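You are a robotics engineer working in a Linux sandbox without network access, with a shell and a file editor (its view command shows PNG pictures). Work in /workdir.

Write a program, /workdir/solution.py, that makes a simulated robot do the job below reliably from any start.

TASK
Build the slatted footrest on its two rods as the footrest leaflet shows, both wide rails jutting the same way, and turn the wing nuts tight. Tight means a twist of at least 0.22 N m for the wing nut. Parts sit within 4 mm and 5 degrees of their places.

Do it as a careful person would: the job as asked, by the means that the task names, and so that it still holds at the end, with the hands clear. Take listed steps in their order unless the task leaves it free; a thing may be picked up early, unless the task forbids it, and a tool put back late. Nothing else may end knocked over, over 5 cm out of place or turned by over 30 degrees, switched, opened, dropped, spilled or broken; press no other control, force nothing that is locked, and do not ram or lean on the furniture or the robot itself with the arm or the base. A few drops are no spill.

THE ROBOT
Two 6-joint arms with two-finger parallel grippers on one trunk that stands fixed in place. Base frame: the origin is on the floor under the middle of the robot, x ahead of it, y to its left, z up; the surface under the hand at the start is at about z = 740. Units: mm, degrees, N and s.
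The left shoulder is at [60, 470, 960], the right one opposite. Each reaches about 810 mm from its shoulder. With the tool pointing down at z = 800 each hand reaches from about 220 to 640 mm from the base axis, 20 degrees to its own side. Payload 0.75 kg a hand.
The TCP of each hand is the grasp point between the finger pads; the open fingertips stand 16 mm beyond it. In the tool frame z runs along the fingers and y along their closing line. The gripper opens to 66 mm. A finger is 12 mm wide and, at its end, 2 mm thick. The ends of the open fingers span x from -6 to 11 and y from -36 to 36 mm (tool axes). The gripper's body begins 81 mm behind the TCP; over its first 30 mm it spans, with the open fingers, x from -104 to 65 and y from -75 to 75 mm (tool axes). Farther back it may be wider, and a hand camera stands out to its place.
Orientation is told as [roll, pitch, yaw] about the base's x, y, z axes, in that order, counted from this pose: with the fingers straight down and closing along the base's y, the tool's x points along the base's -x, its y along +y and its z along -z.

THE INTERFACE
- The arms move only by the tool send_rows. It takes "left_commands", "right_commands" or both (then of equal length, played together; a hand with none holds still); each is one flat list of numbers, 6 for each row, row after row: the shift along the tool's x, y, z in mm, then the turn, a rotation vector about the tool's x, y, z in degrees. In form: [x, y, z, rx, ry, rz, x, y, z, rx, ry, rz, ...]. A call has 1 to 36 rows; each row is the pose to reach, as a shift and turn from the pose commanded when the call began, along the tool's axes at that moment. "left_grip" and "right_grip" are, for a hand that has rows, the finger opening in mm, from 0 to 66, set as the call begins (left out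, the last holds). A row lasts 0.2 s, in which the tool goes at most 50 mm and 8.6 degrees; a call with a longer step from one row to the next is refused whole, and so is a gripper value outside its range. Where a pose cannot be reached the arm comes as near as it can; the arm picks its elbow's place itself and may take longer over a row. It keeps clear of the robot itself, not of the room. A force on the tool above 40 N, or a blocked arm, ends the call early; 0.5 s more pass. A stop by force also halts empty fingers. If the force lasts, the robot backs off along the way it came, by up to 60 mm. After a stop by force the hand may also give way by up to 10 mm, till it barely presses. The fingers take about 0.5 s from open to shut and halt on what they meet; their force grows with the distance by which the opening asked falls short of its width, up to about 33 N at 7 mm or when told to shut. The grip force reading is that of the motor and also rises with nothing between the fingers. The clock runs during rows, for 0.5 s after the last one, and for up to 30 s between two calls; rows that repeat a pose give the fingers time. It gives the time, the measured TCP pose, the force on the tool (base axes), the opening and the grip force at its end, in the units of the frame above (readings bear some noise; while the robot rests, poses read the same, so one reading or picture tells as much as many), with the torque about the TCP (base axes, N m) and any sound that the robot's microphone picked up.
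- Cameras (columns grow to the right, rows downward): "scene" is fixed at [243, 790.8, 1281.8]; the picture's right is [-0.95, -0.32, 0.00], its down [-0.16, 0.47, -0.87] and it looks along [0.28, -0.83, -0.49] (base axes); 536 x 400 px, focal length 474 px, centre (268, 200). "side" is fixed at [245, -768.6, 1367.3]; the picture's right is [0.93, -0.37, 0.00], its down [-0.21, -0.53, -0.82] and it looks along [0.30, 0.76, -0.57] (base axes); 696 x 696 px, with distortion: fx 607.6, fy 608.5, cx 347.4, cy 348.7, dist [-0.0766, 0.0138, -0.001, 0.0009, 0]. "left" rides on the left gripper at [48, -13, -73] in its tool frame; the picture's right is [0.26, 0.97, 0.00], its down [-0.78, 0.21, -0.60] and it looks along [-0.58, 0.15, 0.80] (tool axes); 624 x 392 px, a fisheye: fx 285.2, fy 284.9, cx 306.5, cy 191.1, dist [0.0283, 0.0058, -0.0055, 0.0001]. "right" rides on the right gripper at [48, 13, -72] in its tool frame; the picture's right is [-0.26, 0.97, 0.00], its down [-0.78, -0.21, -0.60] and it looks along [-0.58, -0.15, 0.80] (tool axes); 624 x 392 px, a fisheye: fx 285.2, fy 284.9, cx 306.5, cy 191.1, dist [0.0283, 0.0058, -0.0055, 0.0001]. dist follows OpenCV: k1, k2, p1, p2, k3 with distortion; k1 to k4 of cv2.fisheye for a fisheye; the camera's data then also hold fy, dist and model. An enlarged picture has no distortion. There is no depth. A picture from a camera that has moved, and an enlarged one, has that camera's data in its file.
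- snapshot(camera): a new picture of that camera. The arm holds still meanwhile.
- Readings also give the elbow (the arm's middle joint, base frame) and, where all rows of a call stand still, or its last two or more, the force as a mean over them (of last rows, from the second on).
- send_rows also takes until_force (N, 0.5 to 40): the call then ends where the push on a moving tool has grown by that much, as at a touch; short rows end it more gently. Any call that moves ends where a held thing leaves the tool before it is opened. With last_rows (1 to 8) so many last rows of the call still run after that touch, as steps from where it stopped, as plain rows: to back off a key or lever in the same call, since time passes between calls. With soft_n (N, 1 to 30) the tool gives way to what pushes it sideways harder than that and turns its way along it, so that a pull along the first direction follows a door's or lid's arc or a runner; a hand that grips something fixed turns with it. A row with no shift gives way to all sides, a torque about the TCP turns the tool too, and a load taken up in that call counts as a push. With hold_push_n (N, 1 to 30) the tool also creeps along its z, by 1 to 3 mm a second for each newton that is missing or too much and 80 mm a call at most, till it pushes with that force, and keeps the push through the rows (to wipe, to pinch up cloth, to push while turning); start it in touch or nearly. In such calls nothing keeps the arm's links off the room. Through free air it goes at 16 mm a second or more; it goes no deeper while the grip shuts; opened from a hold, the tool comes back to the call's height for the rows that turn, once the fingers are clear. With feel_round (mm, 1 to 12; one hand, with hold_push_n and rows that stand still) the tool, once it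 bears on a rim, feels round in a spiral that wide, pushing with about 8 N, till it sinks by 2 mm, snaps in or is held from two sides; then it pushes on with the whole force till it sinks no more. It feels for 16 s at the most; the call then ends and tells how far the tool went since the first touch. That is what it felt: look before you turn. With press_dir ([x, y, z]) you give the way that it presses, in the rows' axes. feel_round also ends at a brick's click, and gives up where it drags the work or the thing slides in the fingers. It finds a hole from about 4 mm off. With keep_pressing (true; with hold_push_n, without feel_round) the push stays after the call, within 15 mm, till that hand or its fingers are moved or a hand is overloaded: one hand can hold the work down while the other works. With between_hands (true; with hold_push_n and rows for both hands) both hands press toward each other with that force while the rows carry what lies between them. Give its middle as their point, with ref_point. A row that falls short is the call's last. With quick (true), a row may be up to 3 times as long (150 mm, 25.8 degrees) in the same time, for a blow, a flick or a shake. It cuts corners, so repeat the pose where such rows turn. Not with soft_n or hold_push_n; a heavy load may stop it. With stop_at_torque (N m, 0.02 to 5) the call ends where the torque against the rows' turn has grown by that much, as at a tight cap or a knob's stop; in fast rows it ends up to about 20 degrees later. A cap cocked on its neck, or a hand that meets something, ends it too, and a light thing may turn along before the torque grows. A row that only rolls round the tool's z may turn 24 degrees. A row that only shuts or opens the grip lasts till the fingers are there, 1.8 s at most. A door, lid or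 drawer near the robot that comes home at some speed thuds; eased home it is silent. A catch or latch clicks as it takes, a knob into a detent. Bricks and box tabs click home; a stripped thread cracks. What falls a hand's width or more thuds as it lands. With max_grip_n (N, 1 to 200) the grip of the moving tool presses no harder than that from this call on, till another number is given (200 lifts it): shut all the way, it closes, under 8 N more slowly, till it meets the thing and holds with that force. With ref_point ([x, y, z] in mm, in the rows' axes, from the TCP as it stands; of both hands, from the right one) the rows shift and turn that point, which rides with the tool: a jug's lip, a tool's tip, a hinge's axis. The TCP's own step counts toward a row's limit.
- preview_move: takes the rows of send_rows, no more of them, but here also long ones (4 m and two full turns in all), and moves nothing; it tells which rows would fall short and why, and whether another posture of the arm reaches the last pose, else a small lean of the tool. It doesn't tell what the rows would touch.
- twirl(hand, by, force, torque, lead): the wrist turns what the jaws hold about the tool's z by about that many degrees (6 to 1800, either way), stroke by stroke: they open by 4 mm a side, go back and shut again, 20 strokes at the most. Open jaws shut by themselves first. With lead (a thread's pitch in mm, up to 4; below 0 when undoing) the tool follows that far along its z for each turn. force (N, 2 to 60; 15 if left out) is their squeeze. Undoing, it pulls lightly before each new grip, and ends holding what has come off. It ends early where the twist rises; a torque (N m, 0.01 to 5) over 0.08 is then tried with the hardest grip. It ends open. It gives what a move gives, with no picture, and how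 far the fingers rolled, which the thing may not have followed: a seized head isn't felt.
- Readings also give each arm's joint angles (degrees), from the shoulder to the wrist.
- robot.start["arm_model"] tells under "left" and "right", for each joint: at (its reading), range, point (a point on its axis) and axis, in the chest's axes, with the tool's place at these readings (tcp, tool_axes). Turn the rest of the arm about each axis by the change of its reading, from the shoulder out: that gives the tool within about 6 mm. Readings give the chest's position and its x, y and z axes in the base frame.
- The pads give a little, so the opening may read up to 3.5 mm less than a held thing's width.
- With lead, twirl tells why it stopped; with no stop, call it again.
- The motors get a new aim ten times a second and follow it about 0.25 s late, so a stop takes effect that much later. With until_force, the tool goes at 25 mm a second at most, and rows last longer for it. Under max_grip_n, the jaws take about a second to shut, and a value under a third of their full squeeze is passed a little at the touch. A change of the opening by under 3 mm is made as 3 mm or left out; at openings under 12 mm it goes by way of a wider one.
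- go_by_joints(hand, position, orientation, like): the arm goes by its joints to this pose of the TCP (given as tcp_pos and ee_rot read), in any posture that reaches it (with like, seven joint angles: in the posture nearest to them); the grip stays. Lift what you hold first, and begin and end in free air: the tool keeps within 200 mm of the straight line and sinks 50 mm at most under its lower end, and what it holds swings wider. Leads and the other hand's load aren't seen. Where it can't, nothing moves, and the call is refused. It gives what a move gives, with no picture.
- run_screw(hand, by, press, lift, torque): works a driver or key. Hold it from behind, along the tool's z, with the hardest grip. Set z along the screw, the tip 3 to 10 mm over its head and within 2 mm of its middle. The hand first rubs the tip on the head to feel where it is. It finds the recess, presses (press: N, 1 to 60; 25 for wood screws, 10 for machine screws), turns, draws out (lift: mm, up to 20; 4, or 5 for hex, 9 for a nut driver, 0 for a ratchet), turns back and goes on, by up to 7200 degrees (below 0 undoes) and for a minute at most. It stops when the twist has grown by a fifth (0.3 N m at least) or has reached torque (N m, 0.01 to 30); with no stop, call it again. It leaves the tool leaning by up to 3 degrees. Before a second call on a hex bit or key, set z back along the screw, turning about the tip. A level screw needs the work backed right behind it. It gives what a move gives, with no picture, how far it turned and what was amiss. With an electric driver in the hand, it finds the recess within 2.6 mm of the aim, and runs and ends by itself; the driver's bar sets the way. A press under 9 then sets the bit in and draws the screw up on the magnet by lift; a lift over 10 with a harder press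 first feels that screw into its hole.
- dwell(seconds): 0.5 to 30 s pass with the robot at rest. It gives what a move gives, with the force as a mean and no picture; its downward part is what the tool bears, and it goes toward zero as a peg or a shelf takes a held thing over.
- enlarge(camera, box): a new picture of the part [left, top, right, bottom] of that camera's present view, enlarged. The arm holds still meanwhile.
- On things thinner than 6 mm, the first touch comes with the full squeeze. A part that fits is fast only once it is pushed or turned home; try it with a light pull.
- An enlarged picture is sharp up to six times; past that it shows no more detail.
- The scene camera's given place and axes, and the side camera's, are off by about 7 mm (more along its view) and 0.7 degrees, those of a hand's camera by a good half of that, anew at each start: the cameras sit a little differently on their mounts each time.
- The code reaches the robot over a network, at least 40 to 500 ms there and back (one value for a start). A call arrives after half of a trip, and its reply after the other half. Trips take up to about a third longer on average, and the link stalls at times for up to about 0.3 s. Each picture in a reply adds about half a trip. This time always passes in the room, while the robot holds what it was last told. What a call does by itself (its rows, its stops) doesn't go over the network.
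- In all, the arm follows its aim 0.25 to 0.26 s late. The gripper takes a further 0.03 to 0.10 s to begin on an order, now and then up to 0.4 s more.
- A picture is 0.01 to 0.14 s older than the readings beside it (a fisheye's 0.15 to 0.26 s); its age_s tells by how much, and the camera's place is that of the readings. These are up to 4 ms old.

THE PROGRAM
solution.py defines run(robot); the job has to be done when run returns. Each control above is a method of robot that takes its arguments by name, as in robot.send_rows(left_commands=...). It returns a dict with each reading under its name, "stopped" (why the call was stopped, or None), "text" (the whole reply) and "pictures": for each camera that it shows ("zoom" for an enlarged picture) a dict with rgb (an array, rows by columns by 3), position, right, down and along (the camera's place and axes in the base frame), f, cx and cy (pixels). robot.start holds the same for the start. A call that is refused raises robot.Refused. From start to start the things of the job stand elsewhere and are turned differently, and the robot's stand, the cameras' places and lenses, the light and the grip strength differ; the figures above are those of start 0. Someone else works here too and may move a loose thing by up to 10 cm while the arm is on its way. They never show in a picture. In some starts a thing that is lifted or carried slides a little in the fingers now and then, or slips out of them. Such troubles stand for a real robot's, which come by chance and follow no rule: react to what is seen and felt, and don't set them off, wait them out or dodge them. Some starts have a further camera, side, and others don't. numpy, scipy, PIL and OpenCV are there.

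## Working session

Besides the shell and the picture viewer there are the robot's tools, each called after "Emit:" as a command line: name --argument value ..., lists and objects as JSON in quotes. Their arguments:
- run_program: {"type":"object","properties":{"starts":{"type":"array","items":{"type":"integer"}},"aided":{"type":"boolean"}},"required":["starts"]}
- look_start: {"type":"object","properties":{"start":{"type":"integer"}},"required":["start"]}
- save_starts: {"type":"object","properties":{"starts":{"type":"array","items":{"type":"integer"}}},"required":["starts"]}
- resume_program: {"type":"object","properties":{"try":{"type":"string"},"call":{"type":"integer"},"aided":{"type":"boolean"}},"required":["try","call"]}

Start 0 reads:
clock: 0.0
left_tcp_pos: [360.0, 211.2, 982.3]
left_ee_rot: [0.6, 0.6, -0.2]
left_wrist_force: [0.0, -0.1, 0.6]
left_torque: [0.01, 0.03, 0.02]
left_finger_gap: 66.0
left_grip_force: 0.0
left_joint angles: [40.8, 9.2, 0.0, 93.3, 0.0, 78.5, 40.6]
left_elbow: [141.0, 400.0, 1247.0]
right_tcp_pos: [276.7, -82.1, 1043.2]
right_ee_rot: [-0.7, 0.4, 0.3]
right_wrist_force: [-0.5, 0.5, 0.3]
right_torque: [0.03, -0.01, 0.01]
right_finger_gap: 66.0
right_grip_force: 0.0
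right_joint angles: [60.8, 17.6, 0.0, 69.6, 0.1, 93.6, 60.5]
right_elbow: [131.9, -341.1, 1228.1]
chest position: [-0.0, -0.1, 959.9]
chest axes: [[1.0, 0.0, 0.0], [0.0, 1.0, 0.0], [0.0, 0.0, 1.0]]
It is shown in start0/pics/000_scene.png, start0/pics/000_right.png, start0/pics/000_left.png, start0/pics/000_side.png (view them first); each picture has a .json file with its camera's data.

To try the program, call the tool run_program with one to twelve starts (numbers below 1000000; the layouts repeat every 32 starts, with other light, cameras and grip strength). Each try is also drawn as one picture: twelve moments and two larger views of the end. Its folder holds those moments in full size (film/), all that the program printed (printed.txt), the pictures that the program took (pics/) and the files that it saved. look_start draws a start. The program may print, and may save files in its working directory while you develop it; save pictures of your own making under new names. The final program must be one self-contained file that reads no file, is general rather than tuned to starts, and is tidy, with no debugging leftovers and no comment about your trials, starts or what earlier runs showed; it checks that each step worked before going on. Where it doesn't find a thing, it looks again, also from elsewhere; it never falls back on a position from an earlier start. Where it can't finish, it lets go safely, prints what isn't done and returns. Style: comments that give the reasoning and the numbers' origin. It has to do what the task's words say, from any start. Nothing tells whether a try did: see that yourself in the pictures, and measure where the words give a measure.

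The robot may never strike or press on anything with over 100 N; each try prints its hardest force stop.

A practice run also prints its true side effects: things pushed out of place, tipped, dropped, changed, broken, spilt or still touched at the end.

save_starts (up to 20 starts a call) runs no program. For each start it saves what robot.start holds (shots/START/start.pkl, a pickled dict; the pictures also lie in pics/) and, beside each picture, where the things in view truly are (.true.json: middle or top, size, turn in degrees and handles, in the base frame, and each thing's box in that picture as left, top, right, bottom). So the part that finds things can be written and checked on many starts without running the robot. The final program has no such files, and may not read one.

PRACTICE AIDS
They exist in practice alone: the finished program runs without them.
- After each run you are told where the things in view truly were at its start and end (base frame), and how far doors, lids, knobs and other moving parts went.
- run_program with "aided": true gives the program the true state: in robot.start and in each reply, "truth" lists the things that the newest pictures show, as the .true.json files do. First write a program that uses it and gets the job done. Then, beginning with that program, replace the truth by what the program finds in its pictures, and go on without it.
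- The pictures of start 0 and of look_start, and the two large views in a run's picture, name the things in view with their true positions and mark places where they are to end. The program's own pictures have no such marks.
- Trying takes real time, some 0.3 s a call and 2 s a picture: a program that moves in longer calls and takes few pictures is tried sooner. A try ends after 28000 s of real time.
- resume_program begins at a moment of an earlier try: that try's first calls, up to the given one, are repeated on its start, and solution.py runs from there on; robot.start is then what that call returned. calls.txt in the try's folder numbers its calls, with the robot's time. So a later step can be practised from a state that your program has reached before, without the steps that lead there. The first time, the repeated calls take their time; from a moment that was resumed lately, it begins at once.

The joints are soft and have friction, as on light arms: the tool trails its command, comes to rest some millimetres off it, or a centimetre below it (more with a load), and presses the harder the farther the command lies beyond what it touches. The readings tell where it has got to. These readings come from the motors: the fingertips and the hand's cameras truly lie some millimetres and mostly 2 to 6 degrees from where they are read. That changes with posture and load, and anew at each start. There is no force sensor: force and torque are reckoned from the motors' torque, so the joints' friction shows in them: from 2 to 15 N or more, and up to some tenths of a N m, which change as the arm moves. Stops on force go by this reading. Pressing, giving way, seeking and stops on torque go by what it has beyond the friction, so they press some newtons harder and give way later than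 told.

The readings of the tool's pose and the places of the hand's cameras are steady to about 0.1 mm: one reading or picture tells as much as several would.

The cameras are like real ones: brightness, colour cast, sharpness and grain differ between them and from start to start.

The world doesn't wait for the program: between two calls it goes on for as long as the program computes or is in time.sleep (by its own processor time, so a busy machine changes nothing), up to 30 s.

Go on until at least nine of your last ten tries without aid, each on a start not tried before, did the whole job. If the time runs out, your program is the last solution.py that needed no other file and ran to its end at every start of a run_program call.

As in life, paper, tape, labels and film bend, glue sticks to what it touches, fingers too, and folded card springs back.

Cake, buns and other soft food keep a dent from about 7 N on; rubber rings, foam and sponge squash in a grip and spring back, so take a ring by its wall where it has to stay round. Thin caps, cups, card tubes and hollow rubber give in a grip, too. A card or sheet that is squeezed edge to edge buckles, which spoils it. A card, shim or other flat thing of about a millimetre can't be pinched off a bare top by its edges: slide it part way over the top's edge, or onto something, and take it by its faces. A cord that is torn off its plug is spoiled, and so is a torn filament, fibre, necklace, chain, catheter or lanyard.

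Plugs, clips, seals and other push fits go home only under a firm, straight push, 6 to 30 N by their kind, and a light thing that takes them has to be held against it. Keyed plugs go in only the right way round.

```bash
cd /workdir; ls -laR . | head -50; cat start0/pics/*.json | head -200; nproc; free -g
```

```text
.:
total 16
drwxr-xr-x  4 agent agent 4096 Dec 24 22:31 .
drwxr-xr-x 22 root  root  4096 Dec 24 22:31 ..
drwxr-xr-x  2 agent agent 4096 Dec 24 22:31 pics
drwxr-xr-x  3 agent agent 4096 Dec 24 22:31 start0

./pics:
total 8
drwxr-xr-x 2 agent agent 4096 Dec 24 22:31 .
drwxr-xr-x 4 agent agent 4096 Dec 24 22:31 ..

./start0:
total 12
drwxr-xr-x 3 agent agent 4096 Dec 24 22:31 .
drwxr-xr-x 4 agent agent 4096 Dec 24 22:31 ..
drwxr-xr-x 2 agent agent 4096 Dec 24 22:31 pics

./start0/pics:
total 1584
drwxr-xr-x 2 agent agent   4096 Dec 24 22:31 .
drwxr-xr-x 3 agent agent   4096 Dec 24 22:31 ..
-rw-r--r-- 1 agent agent    270 Jan  1  1970 000_left.json
-rw-r--r-- 1 agent agent 304378 Jan  1  1970 000_left.png
-rw-r--r-- 1 agent agent    274 Jan  1  1970 000_right.json
-rw-r--r-- 1 agent agent 331300 Jan  1  1970 000_right.png
-rw-r--r-- 1 agent agent    196 Jan  1  1970 000_scene.json
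-rw-r--r-- 1 agent agent 329391 Jan  1  1970 000_scene.png
-rw-r--r-- 1 agent agent    271 Jan  1  1970 000_side.json
-rw-r--r-- 1 agent agent 622729 Jan  1  1970 000_side.png
{"position": [312.2, 198.2, 1054.9], "right": [-0.254, 0.9671, 0.0133], "down": [0.782, 0.1973, 0.5912], "along": [0.5692, 0.1606, -0.8064], "f": 285.2, "cx": 306.5, "cy": 191.1, "fy": 284.9, "dist": [0.0283, 0.0058, -0.0055, 0.0001], "model": "fisheye", "age_s": 0.195}{"position": [228.7, -69.1, 1114.4], "right": [0.2508, 0.9679, -0.0127], "down": [0.7805, -0.1943, 0.5942], "along": [0.5727, -0.1589, -0.8043], "f": 285.2, "cx": 306.5, "cy": 191.1, "fy": 284.9, "dist": [0.0283, 0.0058, -0.0055, 0.0001], "model": "fisheye", "age_s": 0.247}{"position": [243.0, 790.8, 1281.8], "right": [-0.9477, -0.3192, 0.0], "down": [-0.1569, 0.466, -0.8708], "along": [0.2779, -0.8252, -0.4917], "f": 473.8, "cx": 268.0, "cy": 200.0, "age_s": 0.128}{"position": [245.0, -768.6, 1367.3], "right": [0.93, -0.3675, 0.0], "down": [-0.21, -0.5313, -0.8208], "along": [0.3016, 0.7633, -0.5713], "f": 607.6, "cx": 347.4, "cy": 348.7, "fy": 608.5, "dist": [-0.0766, 0.0138, -0.001, 0.0009, 0], "model": "radial", "age_s": 0.109}2
               total        used        free      shared  buff/cache   available
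Mem:               3           0           3           0           0           3
Swap:              0           0           0
```

View /workdir/start0/pics/000_scene.png

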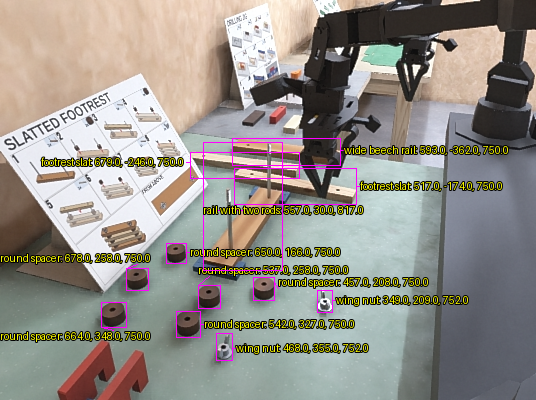

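View /workdir/start0/pics/000_side.png

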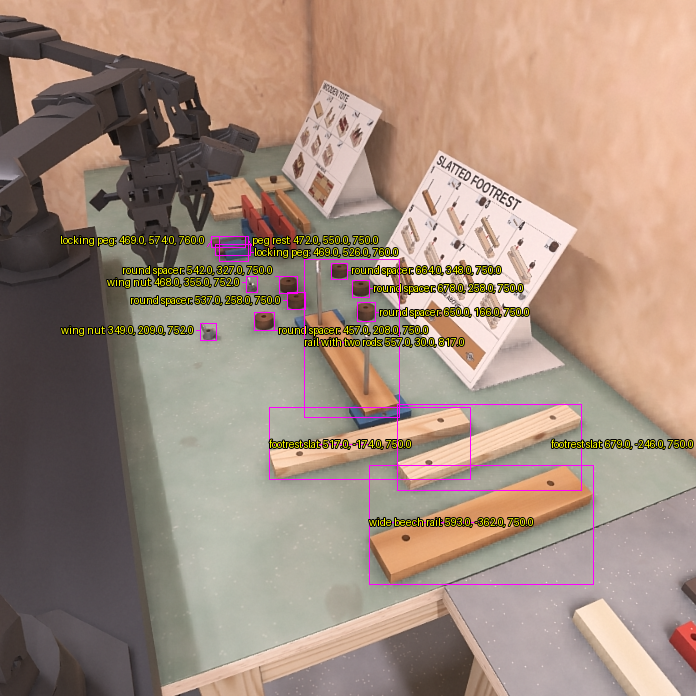

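View /workdir/start0/pics/000_left.png

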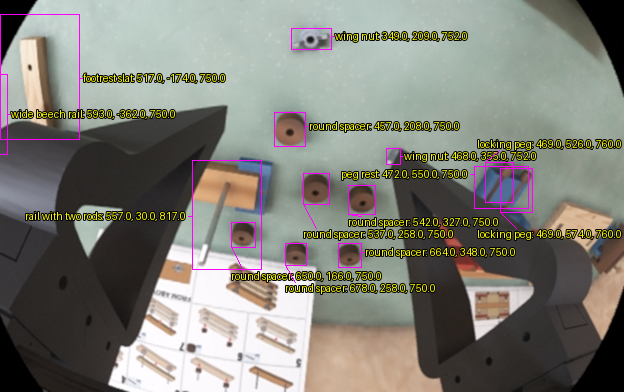

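View /workdir/start0/pics/000_right.png

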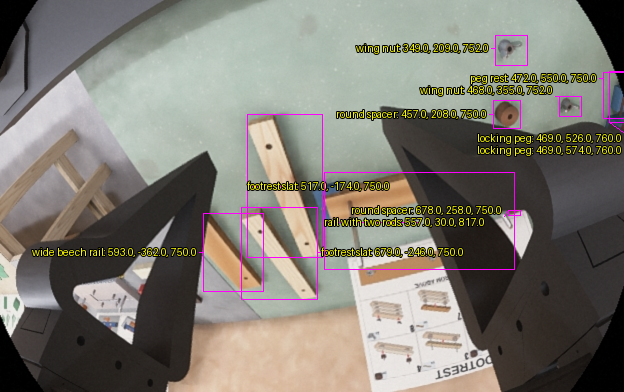

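Emit:
save_starts --starts '[0,1,2,3,4,5,6,7,8,9,10,11,12,13,14,15]'

```text
shots/0: start.pkl, pics/000_scene.true.json, pics/000_right.true.json, pics/000_left.true.json, pics/000_side.true.json
shots/1: start.pkl, pics/000_scene.true.json, pics/000_right.true.json, pics/000_left.true.json, pics/000_side.true.json
shots/2: start.pkl, pics/000_scene.true.json, pics/000_right.true.json, pics/000_left.true.json, pics/000_side.true.json
shots/3: start.pkl, pics/000_scene.true.json, pics/000_right.true.json, pics/000_left.true.json, pics/000_side.true.json
shots/4: start.pkl, pics/000_scene.true.json, pics/000_right.true.json, pics/000_left.true.json, pics/000_side.true.json
shots/5: start.pkl, pics/000_scene.true.json, pics/000_right.true.json, pics/000_left.true.json, pics/000_side.true.json
shots/6: start.pkl, pics/000_scene.true.json, pics/000_right.true.json, pics/000_left.true.json, pics/000_side.true.json
shots/7: start.pkl, pics/000_scene.true.json, pics/000_right.true.json, pics/000_left.true.json, pics/000_side.true.json
shots/8: start.pkl, pics/000_scene.true.json, pics/000_right.true.json, pics/000_left.true.json, pics/000_side.true.json
shots/9: start.pkl, pics/000_scene.true.json, pics/000_right.true.json, pics/000_left.true.json, pics/000_side.true.json
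shots/10: start.pkl, pics/000_scene.true.json, pics/000_right.true.json, pics/000_left.true.json, pics/000_side.true.json
shots/11: start.pkl, pics/000_scene.true.json, pics/000_right.true.json, pics/000_left.true.json, pics/000_side.true.json
shots/12: start.pkl, pics/000_scene.true.json, pics/000_right.true.json, pics/000_left.true.json, pics/000_side.true.json
shots/13: start.pkl, pics/000_scene.true.json, pics/000_right.true.json, pics/000_left.true.json, pics/000_side.true.json
shots/14: start.pkl, pics/000_scene.true.json, pics/000_right.true.json, pics/000_left.true.json, pics/000_side.true.json
shots/15: start.pkl, pics/000_scene.true.json, pics/000_right.true.json, pics/000_left.true.json, pics/000_side.true.json
```

Emit:
look_start --start 1

```text
clock: 0.0
left_tcp_pos: [453.8, 311.3, 1016.8]
left_ee_rot: [0.4, 0.8, -0.1]
left_wrist_force: [0.1, 0.7, -0.5]
left_torque: [0.0, -0.03, -0.04]
left_finger_gap: 66.0
left_grip_force: 0.0
left_joint angles: [22.0, 13.6, 0.0, 80.4, 0.0, 86.9, 21.8]
left_elbow: [179.1, 421.9, 1238.0]
right_tcp_pos: [335.2, -108.0, 980.0]
right_ee_rot: [-0.8, 0.6, 0.2]
right_wrist_force: [-1.1, 0.4, -0.4]
right_torque: [0.02, 0.01, 0.02]
right_finger_gap: 66.0
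right_grip_force: 0.2
right_joint angles: [52.8, 20.5, 0.0, 77.1, 0.0, 83.3, 52.5]
right_elbow: [157.1, -342.1, 1220.1]
chest position: [0.0, 0.0, 959.8]
chest axes: [[1.0, 0.0, 0.0], [0.0, 1.0, 0.0], [0.0, 0.0, 1.0]]
pictures: runs/002_start1/pics/000_scene.png, runs/002_start1/pics/000_right.png, runs/002_start1/pics/000_left.png, runs/002_start1/pics/000_side.png
```

```bash
cd /workdir; ls shots/0 shots/0/pics; cat shots/0/pics/000_side.true.json; echo; python3 -c "
import pickle
d=pickle.load(open('shots/0/start.pkl','rb'))
for k,v in d.items():
    if k=='pictures':
        for c,p in v.items(): print(c,{a:(b if a!='rgb' else b.shape) for a,b in p.items()})
    else: print(k,repr(v))
"; python3 -V; python3 -c "import cv2,scipy,numpy;print(cv2.__version__,scipy.__version__,numpy.__version__)"; pip list 2>/dev/null
```

```text
shots/0:
pics
start.pkl

shots/0/pics:
000_left.json
000_left.png
000_left.true.json
000_right.json
000_right.png
000_right.true.json
000_scene.json
000_scene.png
000_scene.true.json
000_side.json
000_side.png
000_side.true.json
{"time_s": 0.0, "things": [{"name": "round spacer", "centre": [457.0, 208.0, 750.0], "size": [36.0, 36.0, 20.0], "yaw": 80.0, "tilt": 0, "foot_top_z": [740.0, 760.0], "box": [254, 312, 274, 330]}, {"name": "round spacer", "centre": [542.0, 327.0, 750.0], "size": [36.0, 36.0, 20.0], "yaw": 96.0, "tilt": 0, "foot_top_z": [740.0, 760.0], "box": [279, 276, 297, 293]}, {"name": "footrest slat", "centre": [517.0, -174.0, 750.0], "size": [300.0, 38.0, 20.0], "yaw": 177.0, "tilt": 0, "foot_top_z": [740.0, 760.0], "box": [269, 407, 470, 479]}, {"name": "round spacer", "centre": [650.0, 166.0, 750.0], "size": [36.0, 36.0, 20.0], "yaw": 105.0, "tilt": 0, "foot_top_z": [740.0, 760.0], "box": [357, 302, 375, 321]}, {"name": "round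 spacer", "centre": [537.0, 258.0, 750.0], "size": [36.0, 36.0, 20.0], "yaw": 115.0, "tilt": 0, "foot_top_z": [740.0, 760.0], "box": [287, 292, 305, 309]}, {"name": "footrest slat", "centre": [679.0, -246.0, 750.0], "size": [300.0, 38.0, 20.0], "yaw": -177.0, "tilt": 0, "foot_top_z": [740.0, 760.0], "box": [397, 404, 581, 490]}, {"name": "round spacer", "centre": [678.0, 258.0, 750.0], "size": [36.0, 36.0, 20.0], "yaw": 101.0, "tilt": 0, "foot_top_z": [740.0, 760.0], "box": [352, 280, 369, 297]}, {"name": "round spacer", "centre": [664.0, 348.0, 750.0], "size": [36.0, 36.0, 20.0], "yaw": 115.0, "tilt": 0, "foot_top_z": [740.0, 760.0], "box": [331, 263, 347, 279]}, {"name": "wide beech rail", "centre": [593.0, -362.0, 750.0], "size": [300.0, 58.0, 20.0], "yaw": -178.0, "tilt": 0, "foot_top_z": [740.0, 760.0], "box": [369, 465, 593, 584]}, {"name": "wing nut", "centre": [349.0, 209.0, 752.0], "size": [40.0, 24.0, 24.0], "yaw": 120.0, "tilt": 0, "foot_top_z": [740.0, 764.0], "box": [200, 323, 216, 340]}, {"name": "wing nut", "centre": [468.0, 355.0, 752.0], "size": [40.0, 24.0, 24.0], "yaw": 92.0, "tilt": 0, "foot_top_z": [740.0, 764.0], "box": [246, 276, 257, 292]}, {"name": "rail with two rods", "centre": [557.0, 30.0, 817.0], "size": [300.0, 58.0, 155.0], "yaw": -90.0, "tilt": 0, "foot_top_z": [740.0, 895.0], "box": [304, 259, 399, 417]}, {"name": "locking peg", "centre": [469.0, 526.0, 760.0], "size": [18.0, 18.0, 80.0], "yaw": 90.0, "tilt": 90, "foot_top_z": [750.0, 770.0], "box": [215, 244, 250, 255]}, {"name": "peg rest", "centre": [472.0, 550.0, 750.0], "size": [80.0, 50.0, 21.0], "yaw": -90.0, "tilt": 0, "foot_top_z": [740.0, 761.0], "box": [219, 236, 248, 261]}, {"name": "locking peg", "centre": [469.0, 574.0, 760.0], "size": [18.0, 18.0, 80.0], "yaw": 90.0, "tilt":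 90, "foot_top_z": [750.0, 770.0], "box": [211, 236, 245, 247]}]}
stopped None
text 'clock: 0.0\nleft_tcp_pos: [360.0, 211.2, 982.3]\nleft_ee_rot: [0.6, 0.6, -0.2]\nleft_wrist_force: [0.0, -0.1, 0.6]\nleft_torque: [0.01, 0.03, 0.02]\nleft_finger_gap: 66.0\nleft_grip_force: 0.0\nleft_joint angles: [40.8, 9.2, 0.0, 93.3, 0.0, 78.5, 40.6]\nleft_elbow: [141.0, 400.0, 1247.0]\nright_tcp_pos: [276.7, -82.1, 1043.2]\nright_ee_rot: [-0.7, 0.4, 0.3]\nright_wrist_force: [-0.5, 0.5, 0.3]\nright_torque: [0.03, -0.01, 0.01]\nright_finger_gap: 66.0\nright_grip_force: 0.0\nright_joint angles: [60.8, 17.6, 0.0, 69.6, 0.1, 93.6, 60.5]\nright_elbow: [131.9, -341.1, 1228.1]\nchest position: [-0.0, -0.1, 959.9]\nchest axes: [[1.0, 0.0, 0.0], [0.0, 1.0, 0.0], [0.0, 0.0, 1.0]]'
clock 0.0
left_tcp_pos [360.0, 211.2, 982.3]
left_ee_rot [0.6, 0.6, -0.2]
left_wrist_force [0.0, -0.1, 0.6]
left_torque [0.01, 0.03, 0.02]
left_finger_gap 66.0
left_grip_force 0.0
left_joint angles [40.8, 9.2, 0.0, 93.3, 0.0, 78.5, 40.6]
left_elbow [141.0, 400.0, 1247.0]
right_tcp_pos [276.7, -82.1, 1043.2]
right_ee_rot [-0.7, 0.4, 0.3]
right_wrist_force [-0.5, 0.5, 0.3]
right_torque [0.03, -0.01, 0.01]
right_finger_gap 66.0
right_grip_force 0.0
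right_joint angles [60.8, 17.6, 0.0, 69.6, 0.1, 93.6, 60.5]
right_elbow [131.9, -341.1, 1228.1]
chest position [-0.0, -0.1, 959.9]
chest axes [[1.0, 0.0, 0.0], [0.0, 1.0, 0.0], [0.0, 0.0, 1.0]]
scene {'position': array([ 243. ,  790.8, 1281.8]), 'right': array([-0.9477, -0.3192,  0.    ]), 'down': array([-0.1569,  0.466 , -0.8708]), 'along': array([ 0.2779, -0.8252, -0.4917]), 'f': 473.8, 'cx': 268.0, 'cy': 200.0, 'age_s': 0.128, 'rgb': (400, 536, 3)}
right {'position': array([ 228.7,  -69.1, 1114.4]), 'right': array([ 0.2508,  0.9679, -0.0127]), 'down': array([ 0.7805, -0.1943,  0.5942]), 'along': array([ 0.5727, -0.1589, -0.8043]), 'f': 285.2, 'cx': 306.5, 'cy': 191.1, 'fy': 284.9, 'dist': array([ 0.0283,  0.0058, -0.0055,  0.0001]), 'model': 'fisheye', 'age_s': 0.247, 'rgb': (392, 624, 3)}
left {'position': array([ 312.2,  198.2, 1054.9]), 'right': array([-0.254 ,  0.9671,  0.0133]), 'down': array([0.782 , 0.1973, 0.5912]), 'along': array([ 0.5692,  0.1606, -0.8064]), 'f': 285.2, 'cx': 306.5, 'cy': 191.1, 'fy': 284.9, 'dist': array([ 0.0283,  0.0058, -0.0055,  0.0001]), 'model': 'fisheye', 'age_s': 0.195, 'rgb': (392, 624, 3)}
side {'position': array([ 245. , -768.6, 1367.3]), 'right': array([ 0.93  , -0.3675,  0.    ]), 'down': array([-0.21  , -0.5313, -0.8208]), 'along': array([ 0.3016,  0.7633, -0.5713]), 'f': 607.6, 'cx': 347.4, 'cy': 348.7, 'fy': 608.5, 'dist': array([-0.0766,  0.0138, -0.001 ,  0.0009,  0.    ]), 'model': 'radial', 'age_s': 0.109, 'rgb': (696, 696, 3)}
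arm_model {'left': {'at': [40.82, 9.16, 0.0, 93.27, -0.04, 78.52, 40.61], 'range': [[-175.0, 175.0], [-104.0, 70.0], [0.0, 0.0], [2.0, 178.0], [-175.0, 175.0], [-105.0, 126.0], [-175.0, 175.0]], 'point': [[60.0, 470.0, -48.0], [60.0, 470.0, 0.0], [60.0, 470.0, 0.0], [140.6, 400.4, 286.7], [288.4, 272.7, 243.7], [362.3, 208.8, 222.2], [361.1, 210.0, 117.4]], 'axis': [[0.0, 0.0, -1.0], [0.6537, 0.7568, 0.0], [0.0, 0.0, 0.0], [0.6537, 0.7568, 0.0], [-0.7391, 0.6384, 0.2151], [0.6538, 0.7567, 0.0007], [0.012, -0.0112, 0.9999]], 'slides': [False, False, False, False, False, False, False], 'tcp': [360.0, 211.1, 22.4], 'tool_axes': [[-0.9999, 0.0029, 0.0112], [0.003, 0.9999, 0.0112], [-0.0112, 0.0112, -0.9999]]}, 'right': {'at': [60.79, 17.6, 0.0, 69.57, 0.09, 93.65, 60.49], 'range': [[-175.0, 175.0], [-104.0, 70.0], [0.0, 0.0], [2.0, 178.0], [-175.0, 175.0], [-105.0, 126.0], [-175.0, 175.0]], 'point': [[60.0, -470.0, -48.1], [60.0, -470.0, 0.0], [60.0, -470.0, 0.0], [132.0, -341.3, 268.0], [229.5, -167.0, 277.9], [278.2, -79.8, 282.8], [277.3, -81.0, 178.1]], 'axis': [[0.0, 0.0, 1.0], [-0.8728, 0.4881, 0.0], [0.0, 0.0, 0.0], [-0.8728, 0.4881, 0.0], [0.4875, 0.8717, 0.0495], [-0.8728, 0.488, 0.0016], [-0.0083, -0.0116, -0.9999]], 'slides': [False, False, False, False, False, False, False], 'tcp': [276.6, -82.1, 83.1], 'tool_axes': [[-1.0, -0.0044, 0.0076], [-0.0045, 0.9999, -0.0116], [-0.0075, -0.0116, -0.9999]]}}
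Python 3.13.15
4.12.0 1.16.1 2.3.5
```

View /workdir/runs/002_start1/pics/000_scene.png

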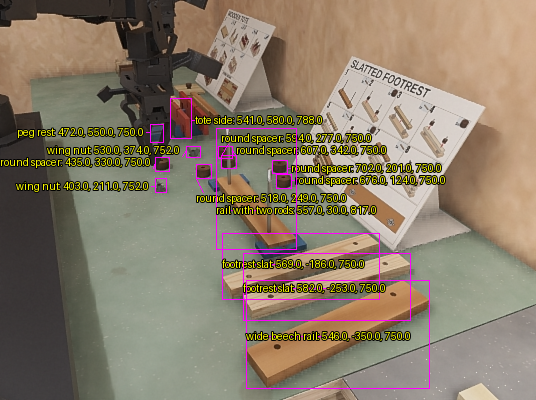

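View /workdir/runs/002_start1/pics/000_side.png

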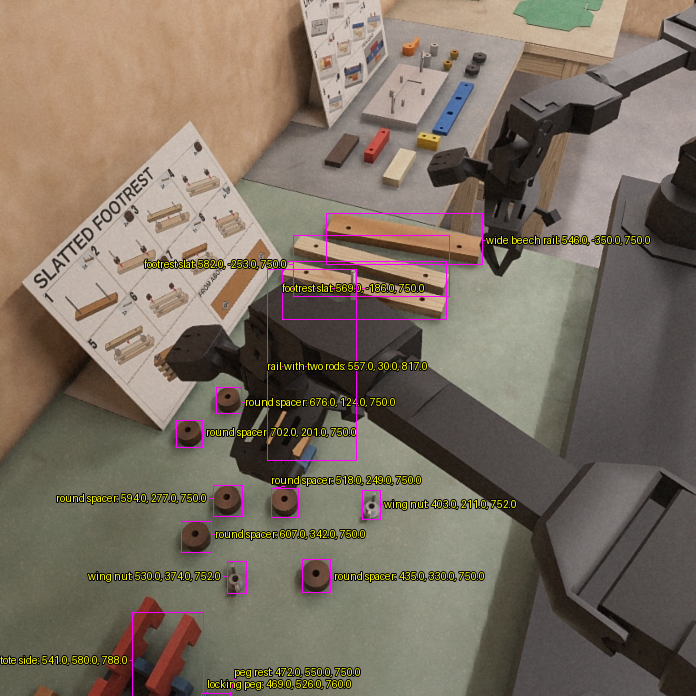

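Emit:
save_starts --starts '[16,17,18,19,20,21,22,23,24,25,26,27,28,29,30,31]'

```text
shots/16: start.pkl, pics/000_scene.true.json, pics/000_right.true.json, pics/000_left.true.json, pics/000_side.true.json
shots/17: start.pkl, pics/000_scene.true.json, pics/000_right.true.json, pics/000_left.true.json, pics/000_side.true.json
shots/18: start.pkl, pics/000_scene.true.json, pics/000_right.true.json, pics/000_left.true.json, pics/000_side.true.json
shots/19: start.pkl, pics/000_scene.true.json, pics/000_right.true.json, pics/000_left.true.json, pics/000_side.true.json
shots/20: start.pkl, pics/000_scene.true.json, pics/000_right.true.json, pics/000_left.true.json, pics/000_side.true.json
shots/21: start.pkl, pics/000_scene.true.json, pics/000_right.true.json, pics/000_left.true.json, pics/000_side.true.json
shots/22: start.pkl, pics/000_scene.true.json, pics/000_right.true.json, pics/000_left.true.json, pics/000_side.true.json
shots/23: start.pkl, pics/000_scene.true.json, pics/000_right.true.json, pics/000_left.true.json, pics/000_side.true.json
shots/24: start.pkl, pics/000_scene.true.json, pics/000_right.true.json, pics/000_left.true.json, pics/000_side.true.json
shots/25: start.pkl, pics/000_scene.true.json, pics/000_right.true.json, pics/000_left.true.json, pics/000_side.true.json
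shots/26: start.pkl, pics/000_scene.true.json, pics/000_right.true.json, pics/000_left.true.json, pics/000_side.true.json
shots/27: start.pkl, pics/000_scene.true.json, pics/000_right.true.json, pics/000_left.true.json, pics/000_side.true.json
shots/28: start.pkl, pics/000_scene.true.json, pics/000_right.true.json, pics/000_left.true.json, pics/000_side.true.json
shots/29: start.pkl, pics/000_scene.true.json, pics/000_right.true.json, pics/000_left.true.json, pics/000_side.true.json
shots/30: start.pkl, pics/000_scene.true.json, pics/000_right.true.json, pics/000_left.true.json, pics/000_side.true.json
shots/31: start.pkl, pics/000_scene.true.json, pics/000_right.true.json, pics/000_left.true.json, pics/000_side.true.json
```

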